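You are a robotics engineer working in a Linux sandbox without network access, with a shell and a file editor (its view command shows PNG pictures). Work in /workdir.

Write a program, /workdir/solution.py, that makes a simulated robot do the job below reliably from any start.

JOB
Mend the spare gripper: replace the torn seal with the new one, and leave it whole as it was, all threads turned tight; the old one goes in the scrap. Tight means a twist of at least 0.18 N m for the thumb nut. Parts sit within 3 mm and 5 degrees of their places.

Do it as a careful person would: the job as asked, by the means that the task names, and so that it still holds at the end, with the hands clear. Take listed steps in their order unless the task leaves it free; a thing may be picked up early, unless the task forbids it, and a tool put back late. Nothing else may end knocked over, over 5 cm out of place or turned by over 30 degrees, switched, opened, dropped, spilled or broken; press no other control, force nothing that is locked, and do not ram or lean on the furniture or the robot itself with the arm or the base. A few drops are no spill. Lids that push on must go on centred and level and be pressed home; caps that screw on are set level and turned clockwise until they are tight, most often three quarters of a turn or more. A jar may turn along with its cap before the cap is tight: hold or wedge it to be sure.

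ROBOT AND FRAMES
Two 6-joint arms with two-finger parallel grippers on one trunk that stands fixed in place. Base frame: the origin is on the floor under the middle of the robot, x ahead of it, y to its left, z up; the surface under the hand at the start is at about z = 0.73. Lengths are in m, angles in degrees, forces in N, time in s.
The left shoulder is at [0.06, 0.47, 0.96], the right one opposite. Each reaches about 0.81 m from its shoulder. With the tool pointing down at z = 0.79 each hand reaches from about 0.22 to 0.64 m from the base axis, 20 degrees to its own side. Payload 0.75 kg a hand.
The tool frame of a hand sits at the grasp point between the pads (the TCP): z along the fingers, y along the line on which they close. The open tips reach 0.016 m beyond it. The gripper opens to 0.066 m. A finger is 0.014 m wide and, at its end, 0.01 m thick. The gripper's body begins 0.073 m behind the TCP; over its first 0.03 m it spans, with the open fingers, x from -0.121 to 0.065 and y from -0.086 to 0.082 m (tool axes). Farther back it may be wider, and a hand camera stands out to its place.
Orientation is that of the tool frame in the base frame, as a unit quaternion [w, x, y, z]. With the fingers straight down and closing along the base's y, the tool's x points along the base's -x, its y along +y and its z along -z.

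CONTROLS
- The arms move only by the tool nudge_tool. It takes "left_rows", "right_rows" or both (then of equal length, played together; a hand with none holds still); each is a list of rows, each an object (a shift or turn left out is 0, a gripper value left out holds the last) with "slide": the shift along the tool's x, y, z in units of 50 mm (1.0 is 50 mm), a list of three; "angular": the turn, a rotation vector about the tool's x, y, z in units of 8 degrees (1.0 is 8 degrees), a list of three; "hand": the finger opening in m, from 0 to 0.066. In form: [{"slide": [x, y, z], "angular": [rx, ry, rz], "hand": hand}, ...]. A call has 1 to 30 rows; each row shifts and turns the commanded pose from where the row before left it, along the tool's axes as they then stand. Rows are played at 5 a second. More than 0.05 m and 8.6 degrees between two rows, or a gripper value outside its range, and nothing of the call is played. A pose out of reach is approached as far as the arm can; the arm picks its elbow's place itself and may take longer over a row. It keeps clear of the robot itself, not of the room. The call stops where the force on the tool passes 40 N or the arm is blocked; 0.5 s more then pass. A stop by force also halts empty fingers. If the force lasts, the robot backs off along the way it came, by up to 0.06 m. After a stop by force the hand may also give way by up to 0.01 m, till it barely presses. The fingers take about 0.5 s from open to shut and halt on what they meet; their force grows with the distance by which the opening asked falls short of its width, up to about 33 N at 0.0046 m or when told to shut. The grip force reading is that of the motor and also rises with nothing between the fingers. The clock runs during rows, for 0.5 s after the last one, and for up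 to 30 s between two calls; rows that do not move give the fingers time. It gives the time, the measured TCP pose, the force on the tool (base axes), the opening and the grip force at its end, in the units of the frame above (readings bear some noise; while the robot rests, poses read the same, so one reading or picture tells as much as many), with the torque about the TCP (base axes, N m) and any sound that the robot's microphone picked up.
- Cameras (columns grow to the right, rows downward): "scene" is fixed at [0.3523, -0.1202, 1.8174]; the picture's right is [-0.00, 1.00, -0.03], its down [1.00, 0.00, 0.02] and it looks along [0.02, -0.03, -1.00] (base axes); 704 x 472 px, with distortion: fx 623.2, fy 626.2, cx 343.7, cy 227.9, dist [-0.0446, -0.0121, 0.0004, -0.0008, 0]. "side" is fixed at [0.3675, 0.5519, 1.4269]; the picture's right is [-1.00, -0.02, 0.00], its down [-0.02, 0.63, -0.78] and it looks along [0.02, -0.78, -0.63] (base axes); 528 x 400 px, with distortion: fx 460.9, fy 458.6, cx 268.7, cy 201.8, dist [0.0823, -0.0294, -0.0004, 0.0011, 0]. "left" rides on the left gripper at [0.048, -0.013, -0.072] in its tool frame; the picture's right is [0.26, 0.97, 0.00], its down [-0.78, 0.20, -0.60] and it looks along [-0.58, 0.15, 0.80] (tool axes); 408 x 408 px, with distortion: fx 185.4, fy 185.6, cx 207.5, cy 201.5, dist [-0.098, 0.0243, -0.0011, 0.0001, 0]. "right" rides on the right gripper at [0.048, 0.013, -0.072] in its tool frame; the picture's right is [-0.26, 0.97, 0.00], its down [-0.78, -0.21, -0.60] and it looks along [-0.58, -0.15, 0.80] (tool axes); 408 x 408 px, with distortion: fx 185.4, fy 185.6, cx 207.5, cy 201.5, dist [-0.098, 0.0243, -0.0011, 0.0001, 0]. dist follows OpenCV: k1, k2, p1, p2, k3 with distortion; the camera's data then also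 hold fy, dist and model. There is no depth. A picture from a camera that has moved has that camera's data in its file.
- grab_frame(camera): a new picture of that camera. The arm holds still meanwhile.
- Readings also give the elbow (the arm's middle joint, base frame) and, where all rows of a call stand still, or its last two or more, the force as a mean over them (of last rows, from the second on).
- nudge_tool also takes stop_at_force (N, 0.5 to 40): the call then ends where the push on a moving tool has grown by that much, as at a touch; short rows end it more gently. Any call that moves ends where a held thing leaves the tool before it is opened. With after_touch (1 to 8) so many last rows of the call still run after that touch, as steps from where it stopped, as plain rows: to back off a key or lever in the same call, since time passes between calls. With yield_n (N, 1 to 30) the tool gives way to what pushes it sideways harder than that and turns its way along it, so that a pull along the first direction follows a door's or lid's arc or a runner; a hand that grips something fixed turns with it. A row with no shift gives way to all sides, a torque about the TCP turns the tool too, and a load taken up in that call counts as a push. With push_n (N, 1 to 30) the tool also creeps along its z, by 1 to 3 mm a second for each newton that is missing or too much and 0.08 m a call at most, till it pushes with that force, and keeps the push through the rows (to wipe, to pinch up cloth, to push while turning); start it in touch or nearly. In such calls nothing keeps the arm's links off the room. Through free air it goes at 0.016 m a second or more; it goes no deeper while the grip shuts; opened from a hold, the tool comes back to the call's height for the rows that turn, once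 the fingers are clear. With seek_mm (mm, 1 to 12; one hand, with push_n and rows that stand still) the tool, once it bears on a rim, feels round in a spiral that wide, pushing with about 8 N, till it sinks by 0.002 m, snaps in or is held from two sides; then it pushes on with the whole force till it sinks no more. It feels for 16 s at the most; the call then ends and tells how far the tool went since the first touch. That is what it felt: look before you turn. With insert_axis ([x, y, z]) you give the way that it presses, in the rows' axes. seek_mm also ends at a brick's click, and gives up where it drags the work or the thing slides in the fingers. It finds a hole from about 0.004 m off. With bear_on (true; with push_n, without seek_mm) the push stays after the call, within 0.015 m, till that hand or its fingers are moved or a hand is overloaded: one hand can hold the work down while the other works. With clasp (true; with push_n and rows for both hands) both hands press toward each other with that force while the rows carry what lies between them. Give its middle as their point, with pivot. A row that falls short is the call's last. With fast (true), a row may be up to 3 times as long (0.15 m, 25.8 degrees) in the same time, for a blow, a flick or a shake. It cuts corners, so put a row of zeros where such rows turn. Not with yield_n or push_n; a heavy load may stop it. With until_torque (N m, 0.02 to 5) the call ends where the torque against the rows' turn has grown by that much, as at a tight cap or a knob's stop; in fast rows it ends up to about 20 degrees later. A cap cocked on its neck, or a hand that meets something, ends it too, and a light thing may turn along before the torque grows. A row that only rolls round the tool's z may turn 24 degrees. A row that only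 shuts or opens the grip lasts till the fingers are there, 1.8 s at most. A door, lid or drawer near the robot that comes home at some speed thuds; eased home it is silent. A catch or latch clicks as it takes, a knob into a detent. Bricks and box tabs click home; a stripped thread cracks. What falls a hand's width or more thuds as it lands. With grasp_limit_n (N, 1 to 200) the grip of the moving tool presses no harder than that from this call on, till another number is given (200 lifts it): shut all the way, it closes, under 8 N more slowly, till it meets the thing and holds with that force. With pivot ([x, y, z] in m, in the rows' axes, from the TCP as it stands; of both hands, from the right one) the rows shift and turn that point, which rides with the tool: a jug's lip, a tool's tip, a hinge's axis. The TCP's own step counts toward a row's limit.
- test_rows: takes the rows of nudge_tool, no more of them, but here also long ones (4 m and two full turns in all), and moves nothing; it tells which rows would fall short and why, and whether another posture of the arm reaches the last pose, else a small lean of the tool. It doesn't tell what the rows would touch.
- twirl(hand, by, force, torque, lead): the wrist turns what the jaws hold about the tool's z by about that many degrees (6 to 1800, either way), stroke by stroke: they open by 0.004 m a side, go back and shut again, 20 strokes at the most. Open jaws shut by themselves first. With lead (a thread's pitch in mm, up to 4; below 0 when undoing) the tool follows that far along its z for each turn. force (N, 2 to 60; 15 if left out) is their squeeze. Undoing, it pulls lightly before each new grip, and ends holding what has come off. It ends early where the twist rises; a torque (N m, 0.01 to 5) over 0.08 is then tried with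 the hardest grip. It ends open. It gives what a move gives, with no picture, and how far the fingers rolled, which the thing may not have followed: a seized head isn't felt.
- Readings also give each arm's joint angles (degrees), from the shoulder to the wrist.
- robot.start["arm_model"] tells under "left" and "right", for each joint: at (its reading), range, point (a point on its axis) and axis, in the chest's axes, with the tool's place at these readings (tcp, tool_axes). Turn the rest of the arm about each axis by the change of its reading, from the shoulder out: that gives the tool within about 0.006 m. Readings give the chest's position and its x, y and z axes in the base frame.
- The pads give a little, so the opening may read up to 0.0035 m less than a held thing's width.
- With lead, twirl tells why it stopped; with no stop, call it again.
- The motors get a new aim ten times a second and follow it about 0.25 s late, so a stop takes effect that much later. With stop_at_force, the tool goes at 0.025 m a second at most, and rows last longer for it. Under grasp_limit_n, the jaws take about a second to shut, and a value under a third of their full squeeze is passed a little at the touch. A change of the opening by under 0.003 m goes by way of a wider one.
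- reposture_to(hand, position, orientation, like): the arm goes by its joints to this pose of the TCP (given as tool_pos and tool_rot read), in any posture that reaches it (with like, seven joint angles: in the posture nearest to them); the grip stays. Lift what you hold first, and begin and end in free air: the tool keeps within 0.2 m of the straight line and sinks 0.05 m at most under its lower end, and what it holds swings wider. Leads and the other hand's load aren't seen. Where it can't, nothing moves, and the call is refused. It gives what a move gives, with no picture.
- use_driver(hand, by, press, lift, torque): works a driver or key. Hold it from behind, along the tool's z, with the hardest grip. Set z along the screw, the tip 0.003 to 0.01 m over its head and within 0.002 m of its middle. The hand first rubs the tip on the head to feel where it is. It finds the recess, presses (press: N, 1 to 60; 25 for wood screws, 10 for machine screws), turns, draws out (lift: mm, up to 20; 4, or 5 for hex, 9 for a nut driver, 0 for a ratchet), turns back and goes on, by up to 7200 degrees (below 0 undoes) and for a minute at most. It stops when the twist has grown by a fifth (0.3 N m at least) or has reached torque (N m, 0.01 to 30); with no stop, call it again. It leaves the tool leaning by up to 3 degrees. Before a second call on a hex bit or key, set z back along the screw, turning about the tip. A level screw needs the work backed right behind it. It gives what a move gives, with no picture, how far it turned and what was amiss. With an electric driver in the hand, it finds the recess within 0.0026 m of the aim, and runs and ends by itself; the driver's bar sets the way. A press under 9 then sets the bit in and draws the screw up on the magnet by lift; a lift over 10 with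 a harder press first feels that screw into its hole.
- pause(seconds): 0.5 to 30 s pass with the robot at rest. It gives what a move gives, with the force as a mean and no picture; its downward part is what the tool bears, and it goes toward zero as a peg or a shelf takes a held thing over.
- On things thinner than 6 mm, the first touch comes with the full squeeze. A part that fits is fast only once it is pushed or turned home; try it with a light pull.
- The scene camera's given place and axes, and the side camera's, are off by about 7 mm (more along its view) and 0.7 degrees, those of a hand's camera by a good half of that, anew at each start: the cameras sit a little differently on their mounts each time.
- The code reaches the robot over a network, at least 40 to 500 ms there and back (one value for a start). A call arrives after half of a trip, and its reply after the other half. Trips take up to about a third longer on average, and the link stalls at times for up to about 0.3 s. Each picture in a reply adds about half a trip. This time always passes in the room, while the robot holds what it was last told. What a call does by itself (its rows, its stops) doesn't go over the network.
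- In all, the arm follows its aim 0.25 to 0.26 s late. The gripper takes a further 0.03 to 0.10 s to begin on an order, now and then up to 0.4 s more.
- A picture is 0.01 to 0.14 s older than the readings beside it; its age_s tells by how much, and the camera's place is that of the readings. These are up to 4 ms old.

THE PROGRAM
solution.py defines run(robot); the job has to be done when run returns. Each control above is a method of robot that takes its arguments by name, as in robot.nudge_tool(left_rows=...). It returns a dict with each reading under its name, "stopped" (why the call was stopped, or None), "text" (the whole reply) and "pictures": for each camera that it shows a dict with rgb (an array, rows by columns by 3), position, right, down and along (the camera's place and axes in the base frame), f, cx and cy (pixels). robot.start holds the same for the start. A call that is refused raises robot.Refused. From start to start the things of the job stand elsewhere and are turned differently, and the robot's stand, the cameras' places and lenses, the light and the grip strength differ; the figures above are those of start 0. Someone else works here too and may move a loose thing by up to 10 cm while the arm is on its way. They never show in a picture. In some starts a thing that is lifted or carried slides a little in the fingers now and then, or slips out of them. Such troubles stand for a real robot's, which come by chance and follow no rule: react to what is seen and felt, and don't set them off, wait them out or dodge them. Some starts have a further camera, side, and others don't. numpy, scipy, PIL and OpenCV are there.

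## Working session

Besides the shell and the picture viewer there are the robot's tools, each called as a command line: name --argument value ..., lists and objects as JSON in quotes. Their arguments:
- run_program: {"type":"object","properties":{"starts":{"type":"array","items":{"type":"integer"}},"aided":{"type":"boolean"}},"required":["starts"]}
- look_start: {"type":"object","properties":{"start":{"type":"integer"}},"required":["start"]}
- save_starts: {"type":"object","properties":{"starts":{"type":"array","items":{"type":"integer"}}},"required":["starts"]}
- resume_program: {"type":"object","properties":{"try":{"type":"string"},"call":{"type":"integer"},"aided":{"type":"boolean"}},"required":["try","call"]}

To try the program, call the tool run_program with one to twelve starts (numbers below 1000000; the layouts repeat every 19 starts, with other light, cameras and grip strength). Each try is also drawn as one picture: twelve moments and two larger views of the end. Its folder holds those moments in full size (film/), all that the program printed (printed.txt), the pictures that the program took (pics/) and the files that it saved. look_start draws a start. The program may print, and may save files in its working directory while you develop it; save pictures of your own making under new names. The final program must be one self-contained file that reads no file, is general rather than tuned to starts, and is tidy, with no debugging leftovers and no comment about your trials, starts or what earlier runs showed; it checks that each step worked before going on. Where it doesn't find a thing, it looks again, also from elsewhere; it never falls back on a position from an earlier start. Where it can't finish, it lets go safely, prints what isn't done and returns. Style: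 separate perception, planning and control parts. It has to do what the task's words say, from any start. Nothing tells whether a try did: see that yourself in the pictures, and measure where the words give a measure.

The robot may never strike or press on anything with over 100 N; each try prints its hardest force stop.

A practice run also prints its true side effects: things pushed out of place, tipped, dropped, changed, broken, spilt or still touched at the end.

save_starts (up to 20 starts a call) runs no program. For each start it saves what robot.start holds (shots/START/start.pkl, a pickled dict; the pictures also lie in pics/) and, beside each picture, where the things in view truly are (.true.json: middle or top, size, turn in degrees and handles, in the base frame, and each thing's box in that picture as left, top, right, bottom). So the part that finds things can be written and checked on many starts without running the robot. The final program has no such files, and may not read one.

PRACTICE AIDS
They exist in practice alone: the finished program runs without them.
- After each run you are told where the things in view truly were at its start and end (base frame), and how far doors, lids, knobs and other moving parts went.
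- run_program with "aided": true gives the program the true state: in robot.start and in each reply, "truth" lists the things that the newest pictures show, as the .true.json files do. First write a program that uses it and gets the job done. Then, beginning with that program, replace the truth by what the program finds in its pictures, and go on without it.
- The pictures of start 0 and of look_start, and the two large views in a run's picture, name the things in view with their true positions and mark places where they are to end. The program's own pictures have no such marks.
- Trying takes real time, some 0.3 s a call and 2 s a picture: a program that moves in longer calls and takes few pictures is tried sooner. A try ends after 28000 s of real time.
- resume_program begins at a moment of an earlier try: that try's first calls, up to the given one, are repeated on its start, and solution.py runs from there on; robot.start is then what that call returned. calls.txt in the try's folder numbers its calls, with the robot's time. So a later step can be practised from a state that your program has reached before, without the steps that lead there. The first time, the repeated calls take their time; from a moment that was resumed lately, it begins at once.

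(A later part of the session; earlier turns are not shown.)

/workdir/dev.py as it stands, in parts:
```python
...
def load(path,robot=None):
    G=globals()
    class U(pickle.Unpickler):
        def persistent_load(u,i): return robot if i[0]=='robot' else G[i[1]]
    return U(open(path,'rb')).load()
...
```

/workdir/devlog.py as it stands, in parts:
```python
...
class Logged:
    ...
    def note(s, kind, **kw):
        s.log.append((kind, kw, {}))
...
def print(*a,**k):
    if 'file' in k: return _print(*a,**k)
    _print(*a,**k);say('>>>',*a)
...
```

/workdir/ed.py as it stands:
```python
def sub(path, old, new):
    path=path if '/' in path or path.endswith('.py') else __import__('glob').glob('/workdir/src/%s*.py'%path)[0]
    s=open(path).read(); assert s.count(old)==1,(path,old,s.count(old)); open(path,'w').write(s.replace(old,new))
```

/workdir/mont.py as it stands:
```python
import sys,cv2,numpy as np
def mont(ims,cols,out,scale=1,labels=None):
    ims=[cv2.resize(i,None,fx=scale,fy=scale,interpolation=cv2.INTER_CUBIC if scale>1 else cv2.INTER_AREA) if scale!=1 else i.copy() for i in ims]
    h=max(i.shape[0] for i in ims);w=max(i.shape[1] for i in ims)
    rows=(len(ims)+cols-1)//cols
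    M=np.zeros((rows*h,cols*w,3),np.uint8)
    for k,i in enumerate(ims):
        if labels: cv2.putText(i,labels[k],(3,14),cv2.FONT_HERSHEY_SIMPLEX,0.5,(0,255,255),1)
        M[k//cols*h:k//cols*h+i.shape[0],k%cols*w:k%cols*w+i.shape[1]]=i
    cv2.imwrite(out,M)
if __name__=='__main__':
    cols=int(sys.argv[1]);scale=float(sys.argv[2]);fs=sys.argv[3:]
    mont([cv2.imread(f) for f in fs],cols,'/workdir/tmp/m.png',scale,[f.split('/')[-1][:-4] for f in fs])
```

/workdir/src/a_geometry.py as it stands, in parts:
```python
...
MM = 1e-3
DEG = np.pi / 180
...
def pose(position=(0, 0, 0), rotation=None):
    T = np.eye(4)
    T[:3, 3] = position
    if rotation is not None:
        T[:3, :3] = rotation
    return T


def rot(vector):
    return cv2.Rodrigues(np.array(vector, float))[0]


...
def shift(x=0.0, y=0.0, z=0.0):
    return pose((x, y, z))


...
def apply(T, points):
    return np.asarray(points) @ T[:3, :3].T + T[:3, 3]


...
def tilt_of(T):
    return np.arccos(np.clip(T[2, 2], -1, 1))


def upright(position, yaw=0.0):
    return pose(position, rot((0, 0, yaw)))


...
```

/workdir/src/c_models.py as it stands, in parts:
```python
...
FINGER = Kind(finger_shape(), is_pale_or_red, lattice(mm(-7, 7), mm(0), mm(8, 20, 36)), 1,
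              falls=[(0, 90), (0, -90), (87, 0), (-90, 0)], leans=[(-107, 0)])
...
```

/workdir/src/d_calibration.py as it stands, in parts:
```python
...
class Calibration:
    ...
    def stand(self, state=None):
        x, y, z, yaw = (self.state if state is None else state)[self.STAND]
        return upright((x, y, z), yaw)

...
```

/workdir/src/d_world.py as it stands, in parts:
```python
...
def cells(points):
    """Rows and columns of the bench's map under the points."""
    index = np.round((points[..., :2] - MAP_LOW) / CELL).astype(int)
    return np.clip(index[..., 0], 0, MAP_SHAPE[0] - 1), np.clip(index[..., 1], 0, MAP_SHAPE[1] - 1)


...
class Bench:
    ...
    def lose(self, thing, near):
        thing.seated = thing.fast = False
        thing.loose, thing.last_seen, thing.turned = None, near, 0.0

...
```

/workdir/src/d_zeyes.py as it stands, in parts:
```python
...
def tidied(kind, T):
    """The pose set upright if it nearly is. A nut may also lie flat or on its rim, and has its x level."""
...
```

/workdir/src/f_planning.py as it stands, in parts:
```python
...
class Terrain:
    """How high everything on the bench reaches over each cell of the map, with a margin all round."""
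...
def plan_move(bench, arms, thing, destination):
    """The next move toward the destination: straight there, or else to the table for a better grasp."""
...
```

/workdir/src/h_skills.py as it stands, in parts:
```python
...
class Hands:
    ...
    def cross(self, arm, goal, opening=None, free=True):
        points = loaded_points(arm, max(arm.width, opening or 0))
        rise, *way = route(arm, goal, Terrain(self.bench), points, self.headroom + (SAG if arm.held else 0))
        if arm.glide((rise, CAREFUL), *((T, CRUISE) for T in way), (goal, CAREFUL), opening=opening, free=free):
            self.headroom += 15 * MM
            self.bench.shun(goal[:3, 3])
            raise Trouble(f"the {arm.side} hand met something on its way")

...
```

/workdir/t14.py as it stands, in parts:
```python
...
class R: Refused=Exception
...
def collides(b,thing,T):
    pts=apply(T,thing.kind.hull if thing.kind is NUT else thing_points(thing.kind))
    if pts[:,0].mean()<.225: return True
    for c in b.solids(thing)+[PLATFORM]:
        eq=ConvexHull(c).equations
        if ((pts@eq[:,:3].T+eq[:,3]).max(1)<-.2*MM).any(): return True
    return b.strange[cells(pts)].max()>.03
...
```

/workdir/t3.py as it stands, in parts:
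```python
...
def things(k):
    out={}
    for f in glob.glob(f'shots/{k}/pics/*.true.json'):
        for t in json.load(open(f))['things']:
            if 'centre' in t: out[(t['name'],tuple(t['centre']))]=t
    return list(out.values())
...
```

```bash
cd /workdir && cat > t24.py <<'E'
"""planner-level: from a random rest in the open to the seat"""
from dev import *
import sys,time
from multiprocessing import Pool
from t14 import collides,R
def case(a):
    run,ck,idx,rest,seed=a
    job=load('runs/%s/ck_%02d.pkl'%(run,ck),R())[1];b=job.bench;thing=b.things[idx];b.lose(thing,None);rng=np.random.default_rng(seed);ter=Terrain(b,thing)
    while True:
        T=b.stand@upright((rng.uniform(-.1,.12),rng.choice([1,-1,-1])*rng.uniform(.11,.25),0),rng.uniform(0,6.28))@thing.kind.rests[rest]
        T=tidied(thing.kind,T)
        if not collides(b,thing,T) and ter.empty[cells(T[:3,3])]>.02: break
    out='';t=time.time();p0=T[:2,3]
    for k in range(6):
        b.note(thing,T);p=plan_move(b,job.arms,thing,'seat')
        if p is None: out+=' NONE';break
        if p.final: out+=' OK';break
        T=tidied(thing.kind,p.goal)
        if thing.kind is FINGER and T[2,2]<.9:
            best=max(thing.kind.rests[1:],key=lambda r:r[2,:3]@T[2,:3]);v=np.cross(T[:3,:3]@best[2,:3],(0,0,1));T=pose(T[:3,3],rot(v)@T[:3,:3])
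        T=shift(z=b.level-apply(T,thing.kind.hull)[:,2].min())@T;out+=' %s%.0f'%(p.arm.side[0],tilt_of(T)/DEG)
    return '%s rest %d at %s:%s  %.0fs'%(run[4:],rest,np.round(p0*1e3),out,time.time()-t)
if __name__=='__main__':
  ck,idx={'nut':(8,2),'finger':(10,0)}[sys.argv[2]]
  with Pool(2) as p:
    for r in p.imap(case,[(run,ck,idx,int(rest),s) for run in sys.argv[1].split(',') for rest in sys.argv[3].split(',') for s in range(int(sys.argv[4]))]): print(r,flush=True)
E
time timeout 570 python3 t24.py 024_start19,024_start26,025_start46 nut 1,2 4
```

```text
start19 rest 1 at [ 453. -236.]: r90 r0 OK  5s
start19 rest 1 at [ 429. -251.]: NONE  0s
start19 rest 1 at [364. 102.]: NONE  0s
start19 rest 1 at [331.  33.]: r90 r0 OK  6s
start19 rest 2 at [ 454. -244.]: NONE  17s
start19 rest 2 at [ 427. -259.]: NONE  17s
start19 rest 2 at [443.  84.]: NONE  5s
start19 rest 2 at [329.  93.]: NONE  23s
start26 rest 1 at [ 396. -240.]: r90 r0 OK  4s
start26 rest 1 at [ 372. -255.]: NONE  0s
start26 rest 1 at [309.  98.]: r90 r0 OK  6s
start26 rest 1 at [279.  83.]: NONE  2s
start26 rest 2 at [ 397. -248.]: NONE  18s
start26 rest 2 at [ 370. -262.]: NONE  18s
start26 rest 2 at [313.  92.]: NONE  26s
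start26 rest 2 at [275.  90.]: NONE  27s
start46 rest 1 at [492. 102.]: l90 r0 OK  3s
start46 rest 1 at [371.  -7.]: l0 OK  1s
start46 rest 1 at [361. 101.]: r90 r0 OK  7s
start46 rest 1 at [331.  86.]: r90 r0 OK  7s
start46 rest 2 at [487. 109.]: NONE  7s
start46 rest 2 at [375.  -1.]: NONE  7s
start46 rest 2 at [366.  95.]: NONE  25s
start46 rest 2 at [327.  93.]: NONE  25s
real	2m9.704s
user	4m15.575s
sys	0m0.243s
```

```bash
cd /workdir && python3 - <<'E'
from ed import sub
sub('f_planning','-side * lean, 8 * MM, 5.5 * MM, 24.5 * MM','-side * lean, 8 * MM, 9 * MM, 24.5 * MM')
E
time timeout 570 python3 t24.py 024_start19,024_start26,025_start46 nut 2 4
```

```text
start19 rest 2 at [ 454. -244.]: r180 r90 r0 OK  13s
start19 rest 2 at [ 427. -259.]: r180 r90 r0 OK  17s
start19 rest 2 at [443.  84.]: l90 r0 OK  2s
start19 rest 2 at [329.  93.]: r180 r90 r0 OK  19s
start26 rest 2 at [ 397. -248.]: r180 r180 r180 r180 r180 r180  87s
start26 rest 2 at [ 370. -262.]: r180 r180 r180 r180 r180 r180  91s
start26 rest 2 at [313.  92.]: r180 r180 r180 r180 r180 r180  101s
start26 rest 2 at [275.  90.]: r180 r180 r180 r180 r180 r180  106s
start46 rest 2 at [487. 109.]: l180 r180 r180 r180 r180 r180  116s
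start46 rest 2 at [375.  -1.]: r180 r180 r180 r180 r180 r180  127s
start46 rest 2 at [366.  95.]: r180 r180 r180 r180 r180 r180  128s
start46 rest 2 at [327.  93.]: r180 r180 r180 r180 r180 r180  126s
real	8m5.848s
user	15m29.795s
sys	0m0.384s
```

```bash
cd /workdir; ls; wc -l src/*; cat build.sh
```

```text
__pycache__
build.sh
calls.py
dev.py
devlog.py
e1.py
e2.py
e3.py
e4.py
e5.py
e6.py
e7.py
e8.py
e9.py
ed.py
exp1.py
exp2.py
exp3.py
exp4.py
exp5.py
expbase.py
jfit.py
kin_dev.py
lg.sh
model_dev.py
mont.py
pics
pv.py
runs
shots
solution.py
src
start0
t1.py
t10.py
t11.py
t12.py
t12b.py
t13.py
t14.py
t15.py
t16.py
t17.py
t18.py
t19.py
t2.py
t20.py
t21.py
t22.py
t23.py
t24.py
t3.py
t4.py
t5.py
t6.py
t7.py
t8.py
t9.py
tmp
x_ck.py
x_ds.py
x_monkey.py
x_res.py
x_survey.py
    96 src/a_geometry.py
   399 src/b_vision.py
   171 src/c_models.py
    94 src/d_calibration.py
   176 src/d_world.py
   240 src/d_zeyes.py
    86 src/e_kinematics.py
   413 src/f_planning.py
    84 src/f_rake.py
   219 src/g_arm.py
   290 src/h_skills.py
   137 src/z_job.py
  2405 total
#!/bin/bash
# usage: build.sh main.py [...]  (dev)   |  build.sh final
cd /workdir
if [ "$1" = final ]; then cat src/[a-z]_*.py > solution.py; else cat src/[a-z]_*.py devlog.py "$@" > solution.py; fi
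python3 -m py_compile solution.py
```

```bash
cd /workdir; cat src/a_geometry.py src/b_vision.py src/c_models.py
```

```text
from functools import lru_cache
from itertools import islice, product

import cv2
import numpy as np
from scipy.spatial import ConvexHull
from scipy.spatial.transform import Rotation

MM = 1e-3
DEG = np.pi / 180


# ----------------------------------------------------------------------------
# Rigid transforms
# ----------------------------------------------------------------------------

def pose(position=(0, 0, 0), rotation=None):
    T = np.eye(4)
    T[:3, 3] = position
    if rotation is not None:
        T[:3, :3] = rotation
    return T


def rot(vector):
    return cv2.Rodrigues(np.array(vector, float))[0]


def rotvec(R):
    return Rotation.from_matrix(R).as_rotvec()


def shift(x=0.0, y=0.0, z=0.0):
    return pose((x, y, z))


def turn(x=0.0, y=0.0, z=0.0):
    return pose(rotation=rot((x, y, z)))


def inv(T):
    return pose(-T[:3, :3].T @ T[:3, 3], T[:3, :3].T)


def apply(T, points):
    return np.asarray(points) @ T[:3, :3].T + T[:3, 3]


def step(twist):
    """The transform that shifts by twist[:3] and turns by twist[3:]."""
    return pose(twist[:3], rot(twist[3:]))


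def gap(A, B):
    """The twist, in A's own axes, that leads from A to B."""
    D = inv(A) @ B
    return np.r_[D[:3, 3], rotvec(D[:3, :3])]


def skew(v):
    return np.array([[0, -v[2], v[1]], [v[2], 0, -v[0]], [-v[1], v[0], 0]])


def adjoint(T):
    """Maps a twist given in frame T to the frame that T is given in."""
    R = T[:3, :3]
    return np.block([[R, skew(T[:3, 3]) @ R], [np.zeros((3, 3)), R]])


def unit(v):
    v = np.asarray(v, float)
    return v / (np.linalg.norm(v, axis=-1, keepdims=True) + 1e-12)


def wrap(angle, period=2 * np.pi):
    return (angle + period / 2) % period - period / 2


def yaw_of(T):
    return np.arctan2(T[1, 0] - T[0, 1], T[0, 0] + T[1, 1])


def tilt_of(T):
    return np.arccos(np.clip(T[2, 2], -1, 1))


def upright(position, yaw=0.0):
    return pose(position, rot((0, 0, yaw)))


def spread(shift_mm, turn_deg):
    """A diagonal pose covariance from standard deviations."""
    return np.diag(np.r_[np.broadcast_to(shift_mm, 3) * MM, np.broadcast_to(turn_deg, 3) * DEG] ** 2)


FLIP = turn(y=np.pi)


# ----------------------------------------------------------------------------
# Perception: pictures, shapes and the edge fit
# ----------------------------------------------------------------------------

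class Picture:
    """One camera picture with its lens and the pose that was reported for it."""

    def __init__(self, data):
        self.rgb = np.ascontiguousarray(data["rgb"][:, :, :3], np.uint8)
        self.height, self.width = self.rgb.shape[:2]
        self.K = np.array([[data["f"], 0, data["cx"]], [0, data.get("fy", data["f"]), data["cy"]], [0, 0, 1.0]])
        self.dist = np.array(data.get("dist", np.zeros(5)), float)
        axes = np.array([data["right"], data["down"], data["along"]], float).T
        self.reported = pose(data["position"], Rotation.from_matrix(axes).as_matrix())
        self.lab = self._balanced_lab()
        smooth = cv2.GaussianBlur(self.lab, (0, 0), 0.6)
        self.dx = cv2.Scharr(smooth, cv2.CV_32F, 1, 0, scale=1 / 32)
        self.dy = cv2.Scharr(smooth, cv2.CV_32F, 0, 1, scale=1 / 32)

    def _balanced_lab(self):
        """Lab colours, scaled so that the bench and the walls come out a fixed neutral grey."""
        rgb = self.rgb.astype(np.float32) / 255
        flat = rgb[::3, ::3].reshape(-1, 3)
        top, low = flat.max(1), flat.min(1)
        plain = (top - low < 0.33 * top) & (top < 0.98) & (top > 0.45 * np.percentile(top, 90))
        grey = np.median(flat[plain] if plain.sum() > 50 else flat, 0) + 1e-3
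        self.balanced = rgb * (0.62 / grey).astype(np.float32)
        return cv2.cvtColor(np.clip(self.balanced, 0, 1), cv2.COLOR_RGB2Lab)

    def project(self, points):
        """Pixels of points given in the camera's frame."""
        z = np.maximum(points[..., 2], 1e-4)
        x, y = np.clip(points[..., 0] / z, -3, 3), np.clip(points[..., 1] / z, -3, 3)
        k1, k2, p1, p2, k3 = self.dist
        r2 = x * x + y * y
        bounded = np.minimum(r2, 2.0 * (self.width / self.K[0, 0]) ** 2 / 3)
        radial = 1 + bounded * (k1 + bounded * (k2 + bounded * k3))
        u = x * radial + 2 * p1 * x * y + p2 * (r2 + 2 * x * x)
        v = y * radial + 2 * p2 * x * y + p1 * (r2 + 2 * y * y)
        return np.stack([u * self.K[0, 0] + self.K[0, 2], v * self.K[1, 1] + self.K[1, 2]], -1)

    def rays(self, pixels):
        """Directions (z = 1) in the camera's frame through the given pixels."""
        pixels = np.asarray(pixels, float).reshape(-1, 1, 2)
        stop = (cv2.TERM_CRITERIA_COUNT, 20, 0)
        xy = cv2.undistortPointsIter(pixels, self.K, self.dist, None, None, stop)[:, 0]
        return np.c_[xy, np.ones(len(xy))]

    def inside(self, pixels, border=2):
        u, v = pixels[..., 0], pixels[..., 1]
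        return (u > border) & (v > border) & (u < self.width - 1 - border) & (v < self.height - 1 - border)

    @staticmethod
    def sample(image, pixels):
        grid = np.atleast_3d(pixels.T).T.astype(np.float32) if pixels.ndim == 2 else pixels.astype(np.float32)
        values = cv2.remap(image, grid[..., 0], grid[..., 1], cv2.INTER_LINEAR, borderMode=cv2.BORDER_REPLICATE)
        return values[0] if pixels.ndim == 2 else values


# What an edge looks like: the direction, in Lab, in which the inside differs from the outside.
ANY = (0.0, 0.0, 0.0)
DARK = (-1.0, 0.0, 0.0)
LIGHT = (1.0, 0.0, 0.0)
YELLOW = (0.0, 0.1, 1.0)
BLUE = (0.0, 0.0, -1.0)
NAVY = (-0.7, 0.0, -0.7)
RED = (0.0, 1.0, 0.3)


class Shape:
    """Edge samples of a rigid thing, and the convex solids with which it hides others."""

    FIELDS = ("point", "tangent", "face", "wall", "outward", "look", "outline_only", "crease_only", "weight")

    def __init__(self):
        self.samples = {name: [] for name in self.FIELDS}
        self.solids = []
        self.corners = []

    def add(self, point, tangent, face, wall, outward=None, look=ANY, only=None, weight=1.0):
        """Edge points between two faces; `outward` leads away from the side that `look` describes."""
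        count = len(point)
        outward = wall if outward is None else outward
        for name, value in zip(self.FIELDS[:6], (point, unit(tangent), unit(face), unit(wall), unit(outward), look)):
            self.samples[name].append(np.broadcast_to(np.asarray(value, float), (count, 3)))
        for name, value in zip(self.FIELDS[6:], (only == "outline", only == "crease", weight)):
            self.samples[name].append(np.full(count, value))

    def line(self, a, b, face, wall, pitch=2.5 * MM, **options):
        a, b = np.asarray(a, float), np.asarray(b, float)
        count = max(2, round(float(np.linalg.norm(b - a)) / pitch))
        t = (np.arange(count)[:, None] + 1) / (count + 1)
        self.add(a + t * (b - a), b - a, face, wall, **options)

    def circle(self, centre, radius, up, hole=False, count=32, **options):
        angle = (np.arange(count) + 0.5) * 2 * np.pi / count
        radial = np.c_[np.cos(angle), np.sin(angle), np.zeros(count)]
        wall = -radial if hole else radial
        face = np.array([0, 0, up])
        self.add(np.asarray(centre) + radius * radial, np.cross([0, 0, 1], radial), face,
                 face if hole else wall, outward=-wall if hole else None, **options)

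    def opening(self, centre, half_x, half_y, **options):
        """The rim of a rectangular hole in a face that looks up."""
        signs = np.array([[1, 1, 0], [-1, 1, 0], [-1, -1, 0], [1, -1, 0]])
        corner = np.asarray(centre) + signs * [half_x, half_y, 0]
        for k in range(4):
            outward = signs[k] + signs[(k + 1) % 4]
            self.line(corner[k], corner[(k + 1) % 4], (0, 0, 1), (0, 0, 1), outward=outward, **options)

    def solid(self, corners):
        corners = np.asarray(corners, float)
        self.solids.append(np.unique(np.round(ConvexHull(corners).equations, 7), axis=0))
        self.corners.append(corners)

    def block(self, low, high, z0, z1, top=None, edges="tsb", hides=True, **options):
        """A box, or with `top` a tapered one; `edges` picks its top, side and bottom edges."""
        def ring(lo, hi, z):
            return np.array([[hi[0], hi[1], z], [lo[0], hi[1], z], [lo[0], lo[1], z], [hi[0], lo[1], z]])
        under, over = ring(low, high, z0), ring(*(top or (low, high)), z1)
        walls = [np.cross(under[(k + 1) % 4] - under[k], over[k] - under[k]) for k in range(4)]
        for k in range(4):
            following = (k + 1) % 4
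            if "t" in edges:
                self.line(over[k], over[following], (0, 0, 1), walls[k], **options)
            if "b" in edges:
                self.line(under[k], under[following], (0, 0, -1), walls[k], **options)
            if "s" in edges:
                self.line(under[k], over[k], walls[k - 1], walls[k], **options)
        if hides:
            self.solid(np.r_[under, over])

    def cylinder(self, centre, radius, z0, z1):
        angle = np.arange(12) * np.pi / 6
        ring = np.asarray(centre) + radius * np.c_[np.cos(angle), np.sin(angle)]
        self.solid(np.r_[np.c_[ring, np.full(12, z0)], np.c_[ring, np.full(12, z1)]])

    def include(self, other, T=np.eye(4), edges=True):
        if edges:
            for name in self.FIELDS:
                value = getattr(other, name)
                if name == "point":
                    value = apply(T, value)
                elif name in ("tangent", "face", "wall", "outward"):
                    value = value @ T[:3, :3].T
                self.samples[name].append(value)
        for corners in other.corners:
            self.solid(apply(T, corners))
        return self

    def done(self):
        for name, parts in self.samples.items():
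            setattr(self, name, np.concatenate(parts) if parts else np.zeros((0, 3)))
        most = max(map(len, self.solids))
        self.planes = np.array([np.resize(planes, (most, 4)) for planes in self.solids], np.float32).transpose(1, 0, 2)
        return self

    def thinned(self, count):
        """A copy with at most so many samples."""
        thin = Shape()
        thin.planes = self.planes
        for name in self.FIELDS:
            setattr(thin, name, getattr(self, name)[::len(self.point) // count + 1])
        return thin

    def hides(self, eye, points, margin=0.0):
        """Which of the points cannot be seen from the eye; all in the shape's frame."""
        start = np.float32(self.planes[..., :3] @ eye + self.planes[..., 3] - margin)[..., None]
        rate = self.planes[..., :3] @ np.float32(points - eye).T + np.float32(1e-12)
        crossing = -start / rate
        enter = np.where(rate < 0, crossing, 0).max(0)
        leave = np.where(rate < 0, 1, crossing).min(0)
        return (np.maximum(enter, 0) < np.minimum(leave, 1)).any(0)


class Outline:
    """The visible edge samples of a shape at pose T in the camera's frame, and how they move with it."""

    def __init__(self, picture, shape, T, blockers=(), spacing=1.5):
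        eye = inv(T)[:3, 3]
        sight = unit(eye - shape.point)
        front_face = np.sum(sight * shape.face, 1) > 0
        front_wall = np.sum(sight * shape.wall, 1) > 0
        keep = front_face | front_wall
        keep &= ~(shape.outline_only & front_face & front_wall)
        keep &= ~(shape.crease_only & (front_face != front_wall))
        seen = apply(T, shape.point)
        pixel = picture.project(seen)
        keep &= picture.inside(pixel, 3) & (seen[:, 2] > 0.01)
        index = np.flatnonzero(keep)
        index = index[~shape.hides(eye, shape.point[index], -0.15 * MM)]
        for blocker, place, margin in blockers:
            back = inv(place)
            index = index[~blocker.hides(back[:3, 3], apply(back, seen[index]), margin)]
        R, point = T[:3, :3], shape.point[index]
        seen, pixel = seen[index], pixel[index]
        lens = np.stack([(picture.project(seen + 1e-5 * axis) - pixel) / 1e-5 for axis in R.T], -1)

        def flow(direction):
            return np.einsum("nij,nj->ni", lens, direction[index])

        along = flow(shape.tangent)
        normal = unit(along[:, ::-1] * [1, -1])
        outline = (front_face != front_wall)[index, None]
        away = np.where(outline, flow(shape.face + shape.wall), flow(shape.outward))
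        normal *= np.where(np.sum(normal * away, 1) < 0, -1, 1)[:, None]
        pull = np.einsum("ni,nij->nj", normal, lens)
        self.index, self.pixel, self.normal = index, pixel, normal
        self.jacobian = np.c_[pull, np.cross(point, pull)]
        self.look = shape.look[index]
        self.weight = shape.weight[index] * np.clip(np.linalg.norm(along, axis=1) * 2.5 * MM / spacing, 0.1, 1)


class EdgeEvidence:
    """Colour steps found across each sample of an outline, within `reach` pixels."""

    PITCH = 0.5
    FAINT, CLEAR = 0.8, 3.0

    def __init__(self, picture, outline, reach):
        self.outline = outline
        self.offset = np.arange(-reach, reach + 0.01, self.PITCH)
        normal = outline.normal[:, None]
        tangent = normal[..., ::-1] * [1, -1]
        grid = outline.pixel[:, None] + self.offset[None, :, None] * normal
        dx = sum(picture.sample(picture.dx, grid + side * tangent) for side in (-0.7, 0.7)) / 2
        dy = sum(picture.sample(picture.dy, grid + side * tangent) for side in (-0.7, 0.7)) / 2
        across = dx * normal[..., :1] + dy * normal[..., 1:]
        lengthwise = dx * tangent[..., :1] + dy * tangent[..., 1:]
        look = outline.look[:, None]
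        free = ~outline.look.any(1)[:, None]
        strength = np.where(free, np.linalg.norm(across, axis=2), -np.sum(across * look, 2))
        askew = np.where(free, np.linalg.norm(lengthwise, axis=2), np.abs(np.sum(lengthwise * look, 2)))
        before, here, after = strength[:, :-2], strength[:, 1:-1], strength[:, 2:]
        peak = (here > before) & (here >= after) & (here > self.FAINT)
        straight = np.clip(2 - 3.5 * askew[:, 1:-1] / np.maximum(here, 1e-6), 0, 1)
        excess = np.maximum(here - self.FAINT, 0)
        quality = np.where(peak, straight * excess / (excess + self.CLEAR), 0)
        where = self.offset[1:-1] + self.PITCH * 0.5 * (before - after) / np.minimum(before - 2 * here + after, -1e-9)
        best = np.argsort(-quality, 1)[:, :max(3, int(reach // 2) + 2)]
        self.quality = np.take_along_axis(quality, best, 1)
        self.where = np.where(self.quality > 0, np.take_along_axis(where, best, 1), 1e3)

    def support(self, moved, sigma):
        """Support from each candidate step when the samples have moved so many pixels."""
        return self.quality * np.exp(-0.5 * ((self.where - moved[..., None]) / sigma) ** 2)

    def score(self, moved, sigma):
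        return np.log1p(self.support(moved, sigma).max(-1) / 0.15) @ self.outline.weight

    def equations(self, moved, sigma):
        """Weights and aims (pixels) of the samples for one step of the robust fit."""
        support = self.support(moved, sigma)
< truncated lines 352-360 >
...np.zeros((6, 6)), match=0.0, count=0.0, score=0.0):
        self.T, self.covariance, self.information = T, covariance, information
        self.match, self.count, self.score = match, count, score


EDGE_NOISE = 0.9


def settle_edges(evidence, twist, prior_twist, prior_information, sigmas):
    """Robust least squares on linearised edges; returns the twist and the edges' information."""
    J = evidence.outline.jacobian
    for sigma in sigmas:
        weight, aim = evidence.equations(J @ twist, sigma)
        weight = weight / max(EDGE_NOISE, sigma) ** 2
        information = J.T @ (J * weight[:, None])
        twist = np.linalg.solve(information + prior_information,
                                J.T @ (weight * aim) + prior_information @ prior_twist)
    return twist, information


def polish(picture, shape, T, prior, prior_information, blockers, rounds=2):
    """Draws the shape onto the nearest edges."""
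    for _ in range(rounds):
        outline = Outline(picture, shape, T, blockers)
        if len(outline.index) < 6:
            return None
        evidence = EdgeEvidence(picture, outline, 3.5)
        twist, information = settle_edges(evidence, np.zeros(6), gap(T, prior), prior_information, (1.0, 0.8, 0.6, 0.6))
        T = T @ step(twist)
    moved = outline.jacobian @ twist
    off = gap(prior, T)
    count = outline.weight.sum()
    match = (evidence.support(moved, 0.8).max(1) > 0.12) @ outline.weight / count
    score = 0.5 * (evidence.score(moved, 0.7) - 0.35 * count) - 0.5 * off @ prior_information @ off
    return Fit(T, np.linalg.inv(information + prior_information), information, match, count, score)


def fit_shape(picture, shape, prior, covariance, blockers=(), tries=4):
    """The most likely pose of a shape near a prior one, both in the camera's frame; None if out of sight."""
    outline = Outline(picture, shape, prior, blockers)
    if len(outline.index) < 6:
        return None
    J = outline.jacobian
    prior_information = np.linalg.inv(covariance)
    doubt = np.percentile(np.sqrt(np.einsum("ni,ij,nj->n", J, covariance, J)), 80)
    evidence = EdgeEvidence(picture, outline, float(np.clip(np.ceil(2.5 * doubt + 2), 4, 16)))
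    normal = np.random.default_rng(0).standard_normal((300, 6))
    normal[0] = 0
    twists = normal @ np.linalg.cholesky(covariance).T
    coarse = float(np.clip(0.4 * doubt, 1.0, 2.5))
    ranking = np.argsort(-(0.5 * evidence.score(twists @ J.T, coarse) - 0.25 * np.sum(normal ** 2, 1)))
    found = []
    for k in [0, *ranking[:3 * tries]]:
        twist, _ = settle_edges(evidence, twists[k], np.zeros(6), prior_information, np.geomspace(coarse, 0.7, 6))
        found.append((0.5 * evidence.score(J @ twist, 0.8) - 0.5 * twist @ prior_information @ twist, twist))
    distinct = []
    for _, twist in sorted(found, key=lambda entry: -entry[0]):
        if all(np.abs(J @ (twist - other)).max() > 1.0 for other in distinct):
            distinct.append(twist)
    fits = [polish(picture, shape, prior @ step(twist), prior, prior_information, blockers)
            for twist in distinct[:tries]]
    return max((fit for fit in fits if fit), key=lambda fit: fit.score, default=None)


class TopView(Picture):
    """A picture redrawn on the table's plane, as if its camera had looked straight down."""

    CELL = 2 * MM
    WAYS = 16

    def __init__(self, picture, camera, level, low, high):
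        eye = camera[:3, 3]
        x, y = np.meshgrid(np.arange(low[0], high[0], self.CELL), np.arange(low[1], high[1], self.CELL), indexing="ij")
        seen = apply(inv(camera), np.stack([x, y, np.full_like(x, level)], -1))
        pixel = picture.project(seen)
        self.valid = picture.inside(pixel) & (seen[..., 2] > 0.02)
        self.grain = np.linalg.norm(seen, axis=2) ** 1.5 / np.sqrt(eye[2] - level) / picture.K[0, 0]
        self.camera = pose(eye, [[0, 1, 0], [1, 0, 0], [0, 0, -1]])
        self.height, self.width = x.shape
        focal, (row, column) = (eye[2] - level) / self.CELL, (eye[:2] - low) / self.CELL
        self.K = np.array([[focal, 0, column], [0, focal, row], [0, 0, 1]])
        self.lab = picture.sample(cv2.GaussianBlur(picture.lab, (0, 0), 0.6), pixel)
        smooth = cv2.GaussianBlur(self.lab, (0, 0), 0.7)
        gain = np.clip(self.grain / self.CELL, 1, 3).astype(np.float32)[..., None]
        self.dx = cv2.Scharr(smooth, cv2.CV_32F, 1, 0, scale=1 / 32) * gain
        self.dy = cv2.Scharr(smooth, cv2.CV_32F, 0, 1, scale=1 / 32) * gain

    def project(self, points):
        return points[..., :2] / np.maximum(points[..., 2:], 1e-4) * self.K[0, 0] + self.K[:2, 2]

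    def inside(self, pixels, border=0):
        return np.ones(pixels.shape[:-1], bool)

    def answers(self, look, slack):
        """For each way that an edge with this look may face, how well each cell speaks for one nearby."""
        maps = []
        for angle in np.arange(self.WAYS) * 2 * np.pi / self.WAYS:
            c, s = np.float32([np.cos(angle), np.sin(angle)])
            across, lengthwise = self.dx * c + self.dy * s, self.dy * c - self.dx * s
            if any(look):
                strength, askew = -across @ np.float32(look), np.abs(lengthwise @ np.float32(look))
            else:
                strength, askew = np.linalg.norm(across, axis=2), np.linalg.norm(lengthwise, axis=2)
            excess = np.maximum(strength - 0.7, 0)
            quality = excess / (excess + 1.5) * np.clip(2 - 3.2 * askew / np.maximum(strength, 1e-6), 0, 1)
            maps.append(cv2.GaussianBlur(cv2.dilate(quality, disc(slack / self.CELL)), (0, 0), 0.8))
        clutter = cv2.blur(np.mean(maps, 0), (15, 15))
        return (np.array(maps) - clutter - 0.15) * self.valid


def disc(radius):
    side = 2 * int(round(radius)) + 1
    return cv2.getStructuringElement(cv2.MORPH_ELLIPSE, (side, side))


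def sweep(top, shape, rests, tiles, slack):
    """Slides a shape, in each of the rests, over the tiles; returns the best pose on each, best first."""
    shape = shape.thinned(260)
    looks, layer = np.unique(shape.look, axis=0, return_inverse=True)
    maps = np.concatenate([top.answers(look, slack) for look in looks])
    back, found = inv(top.camera), []
    for centre, half in tiles:
        steps = np.arange(-half, half + 1e-6, 1.5 * slack)
        for rest in rests:
            T = shift(*centre) @ rest
            outline = Outline(top, shape, back @ T)
            index, normal = outline.index, outline.normal
            way = np.round(np.arctan2(normal[:, 1], normal[:, 0]) * top.WAYS / (2 * np.pi)).astype(int) % top.WAYS
            moved = top.K[0, 0] / apply(back @ T, shape.point[index])[:, 2:] * steps
            columns, rows = np.round(outline.pixel.T[..., None] + moved).astype(int)
            votes = maps[(layer.ravel()[index] * top.WAYS + way)[:, None, None],
                         np.clip(rows, 0, top.height - 1)[:, :, None], np.clip(columns, 0, top.width - 1)[:, None]]
            score = np.tensordot(outline.weight / (outline.weight.sum() + 1e-9), votes, 1)
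            row, column = np.unravel_index(score.argmax(), score.shape)
            found.append((score[row, column], shift(steps[row], steps[column]) @ T))
    return [T for _, T in sorted(found, key=lambda entry: -entry[0])]


# ----------------------------------------------------------------------------
# Perception: what the things look like
# ----------------------------------------------------------------------------
# Every thing has its frame in the middle of its underside, with its length along y.

BODY_TOP, SEAL_THICK, PLATE_THICK = 112 * MM, 10 * MM, 9 * MM
PLATE_TOP = BODY_TOP + SEAL_THICK + PLATE_THICK
BODY_UNDER = 52.7 * MM
STUD_Y, STUD_RADIUS, STUD_TOP = 63 * MM, 2.9 * MM, 142.5 * MM
POST_Y, POST_HALF, POST_TOP = 24 * MM, 5.9 * MM, 148.8 * MM
NUT_RADIUS, NUT_HIGH, NUT_NECK, NUT_COLLAR, NUT_TRAVEL = 12.15 * MM, 16 * MM, 7 * MM, 4 * MM, 6.2 * MM
NUT_THREAD = 6.2 * 2 * np.pi
FINGER_SOCKET, FINGER_HIGH = 26.2 * MM, 78.5 * MM
BLOCK_HIGH, TRAY_FLOOR = 14 * MM, 3.5 * MM
TABLE = 0.73
TIP_REACH = 16 * MM
OPEN = 0.066


def mm(*values):
    return np.array(values, float) * MM


def jaws_shape(width):
    """The robot's own fingers in the tool's frame, with the edges that the hand's camera sees."""
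    shape = Shape()
    for side in (1, -1):
        def at(x, y, z):
            return mm(x, side * y, z) + (0, side * width / 2, 0)
        near, far, inner, back = at(8.6, 0, 15.6), at(-1.7, 0, 15.6), at(-23.1, 5.75, -45), at(14.3, 14.6, -15)
        facing = (0.5, 0, -1)
        shape.line(near, far, facing, facing, outward=(0, -side, 0), look=DARK, pitch=1 * MM)
        shape.line(far, inner, facing, facing, outward=(0, -side, 0), look=DARK, pitch=1.5 * MM)
        shape.line(near, back, facing, facing, outward=(1, 0, 0), look=DARK, pitch=1.5 * MM)
        shape.solid([near, far, inner, at(-28, 7, -60), at(18, 24, -33), at(20, 7, -60), at(22, 36, -50),
                     at(-20, 36, -50), at(22, 30, -68), at(-28, 30, -68)])
    return shape.done()


def finger_shape():
    shape = Shape()
    shape.block(mm(-12.9, -12), mm(12.9, 12), 0, FINGER_SOCKET)
    shape.block(mm(-10, -12.2), mm(10, 7.8), FINGER_SOCKET, FINGER_HIGH, top=(mm(-10, -12.2), mm(10, -4.2)), edges="ts")
    shape.block(mm(-8.6, -14.9), mm(8.6, -12.2), 50.2 * MM, 78.1 * MM, look=RED, only="outline", pitch=1.5 * MM)
    return shape.done()


def nut_shape():
    shape = Shape()
    for height, up in ((NUT_HIGH, 1), (NUT_COLLAR, -1)):
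        shape.circle((0, 0, height), NUT_RADIUS, up, look=YELLOW, only="outline")
    for height, up in ((NUT_HIGH, 1), (0, -1)):
        shape.circle((0, 0, height), 3.1 * MM, up, hole=True, look=NAVY, count=12)
    shape.circle((0, 0, 0), NUT_NECK, -1, count=20)
    shape.cylinder((0, 0), NUT_RADIUS, NUT_COLLAR, NUT_HIGH)
    shape.cylinder((0, 0), NUT_NECK, 0, NUT_COLLAR)
    return shape.done()


def slab_shape(half, thick, look, hole_look):
    """A cover plate or a seal, with two slots and two holes."""
    shape = Shape()
    if look == ANY:
        shape.block(-half, half, 0, thick, edges="t")
    else:
        shape.block(-half, half, 0, thick, look=look, only="outline")
    for end in (1, -1):
        shape.opening((0, end * 26.95 * MM, thick), 7.7 * MM, 17.1 * MM, look=hole_look, pitch=1.5 * MM)
        shape.circle((0, end * STUD_Y, thick), 4.1 * MM, 1, hole=True, look=hole_look, count=20)
    return shape.done()


def stand_shape():
    """The foot and the body of the spare gripper."""
    shape = Shape()
    shape.block(mm(-50.5, -70.5), mm(50.5, 70.5), 0, 5.4 * MM, edges="tb", look=NAVY, only="outline")
    shape.block(mm(-23.5, -74.6), mm(23.5, 74.6), BODY_UNDER, BODY_TOP - 2 * MM, only="outline")
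    for end in (1, -1):
        post = np.array([0, end * POST_Y])
        shape.block(post - POST_HALF, post + POST_HALF, BODY_TOP, POST_TOP, edges="t", pitch=1.5 * MM)
        shape.circle((0, end * STUD_Y, STUD_TOP - 1.3 * MM), STUD_RADIUS, 1, only="outline", count=12)
        shape.cylinder((0, end * STUD_Y), STUD_RADIUS, BODY_TOP, STUD_TOP - 1.3 * MM)
        shape.solid(box(12 * MM, 11 * MM, 0, 5 * MM, (0, end * 82 * MM)))
    shape.cylinder((0, 0), 31 * MM, 5 * MM, 22 * MM)
    shape.cylinder((0, 0), 24 * MM, 22 * MM, 53 * MM)
    return shape.done()


def tray_shape():
    shape = Shape()
    shape.block(mm(-60, -105), mm(60, 105), 0, 30 * MM, edges="tb", look=RED, only="outline", pitch=4 * MM)
    return shape.done()


def box(half_x, half_y, z0, z1, centre=(0, 0)):
    return np.array([[centre[0] + i * half_x, centre[1] + j * half_y, z] for i in (-1, 1) for j in (-1, 1)
                     for z in (z0, z1)])


def lattice(xs, ys, zs):
    return np.stack(np.meshgrid(xs, ys, zs, indexing="ij"), -1).reshape(-1, 3)


def is_blue(lab):
    return lab[..., 2] < -26


def is_olive(lab):
    return (lab[..., 2] > 11) & (lab[..., 1] < 0)


def is_brass(lab):
    """Brass, also where a highlight bleaches it."""
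    return ((lab[..., 2] > 15) & (np.abs(lab[..., 1] - 4) < 14)) | ((lab[..., 0] > 92) & (lab[..., 2] > 3))


def is_red(lab):
    return lab[..., 1] > 22


def is_pale(lab):
    return (np.hypot(lab[..., 1], lab[..., 2]) < 15) & (lab[..., 0] > 22)


def is_pale_or_red(lab):
    return is_pale(lab) | (lab[..., 1] > 10)


class Kind:
    """A sort of thing: its shape, its colour at some points, its symmetry and the ways in which it can lie."""

    def __init__(self, shape, colour, skin, symmetry, falls=(), leans=(), body=None):
        self.shape, self.colour, self.skin, self.symmetry = shape, colour, skin, symmetry
        self.body = body or shape.corners
        self.hull = np.concatenate(self.body)
        self.middle = (self.hull.min(0) + self.hull.max(0)) / 2
        self.radius = np.linalg.norm((self.hull - self.middle)[:, :2], axis=1).max()
        self.slab = self.radius > 0.05
        self.alike = [turn(z=2 * np.pi * k / symmetry) for k in range(symmetry)]
        self.rests = [self.resting(angles) for angles in [(0, 0), *falls]]
        self.leans = [self.resting(angles) for angles in leans]

    def resting(self, angles):
        """The pose that is turned so about x and y, has its middle over the origin and touches the ground."""
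        T = turn(*np.array(angles) * DEG)
        return shift(*-apply(T, self.middle)[:2], -apply(T, self.hull)[:, 2].min()) @ T

    def turned(self, rest):
        """The rest at each turn about the upright that looks different, in steps fine enough for a sweep."""
        period = 2 * np.pi / (self.symmetry if abs(rest[2, 2]) > 0.999 else 1)
        stride = min(15 * DEG, 9 * MM / np.linalg.norm(apply(rest, self.hull)[:, :2], axis=1).max())
        return [turn(z=yaw) @ rest for yaw in np.arange(-period / 2, period / 2, stride)]


SLAB_LEANS = [(14, 0), (28, 0), (45, 0), (62, 0), (0, 25), (0, 50), (0, 75), (12, 25), (12, -25)]
SLAB_SKIN = lattice(mm(-18, 18), mm(-66, -44, -22, 0, 22, 44, 66), [PLATE_THICK])
PLATE = Kind(slab_shape(mm(27.8, 77.7), PLATE_THICK, ANY, DARK), is_pale, SLAB_SKIN, 2, leans=SLAB_LEANS)
NEW_SEAL = Kind(slab_shape(mm(27, 77), SEAL_THICK, BLUE, YELLOW), is_blue, SLAB_SKIN, 2, leans=SLAB_LEANS)
TORN_SEAL = Kind(slab_shape(mm(27, 77), SEAL_THICK, YELLOW, ANY), is_olive, SLAB_SKIN, 2, leans=SLAB_LEANS)
NUT = Kind(nut_shape(), is_brass, lattice(mm(-6, 6), mm(-6, 6), mm(7, 13)), 24, falls=[(90, 0), (180, 0)],
           leans=[(155, 0), (25, 0)])
FINGER = Kind(finger_shape(), is_pale_or_red, lattice(mm(-7, 7), mm(0), mm(8, 20, 36)), 1,
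              falls=[(0, 90), (0, -90), (87, 0), (-90, 0)], leans=[(-107, 0)])
TRAY = Kind(tray_shape(), is_red, lattice(mm(-50, -25, 0, 25, 50), mm(*range(-90, 91, 30)), [TRAY_FLOOR]), 2,
            body=[box(1.5 * MM, 105 * MM, 0, 30 * MM, mm(x, 0)) for x in (-58.5, 58.5)] +
                 [box(60 * MM, 1.5 * MM, 0, 30 * MM, mm(0, y)) for y in (-103.5, 103.5)])
TRAY_BOTTOM = box(60 * MM, 105 * MM, 0, TRAY_FLOOR)
BLOCK = [box(17 * MM, 60 * MM, 0, BLOCK_HIGH)]
STAND = stand_shape()
```

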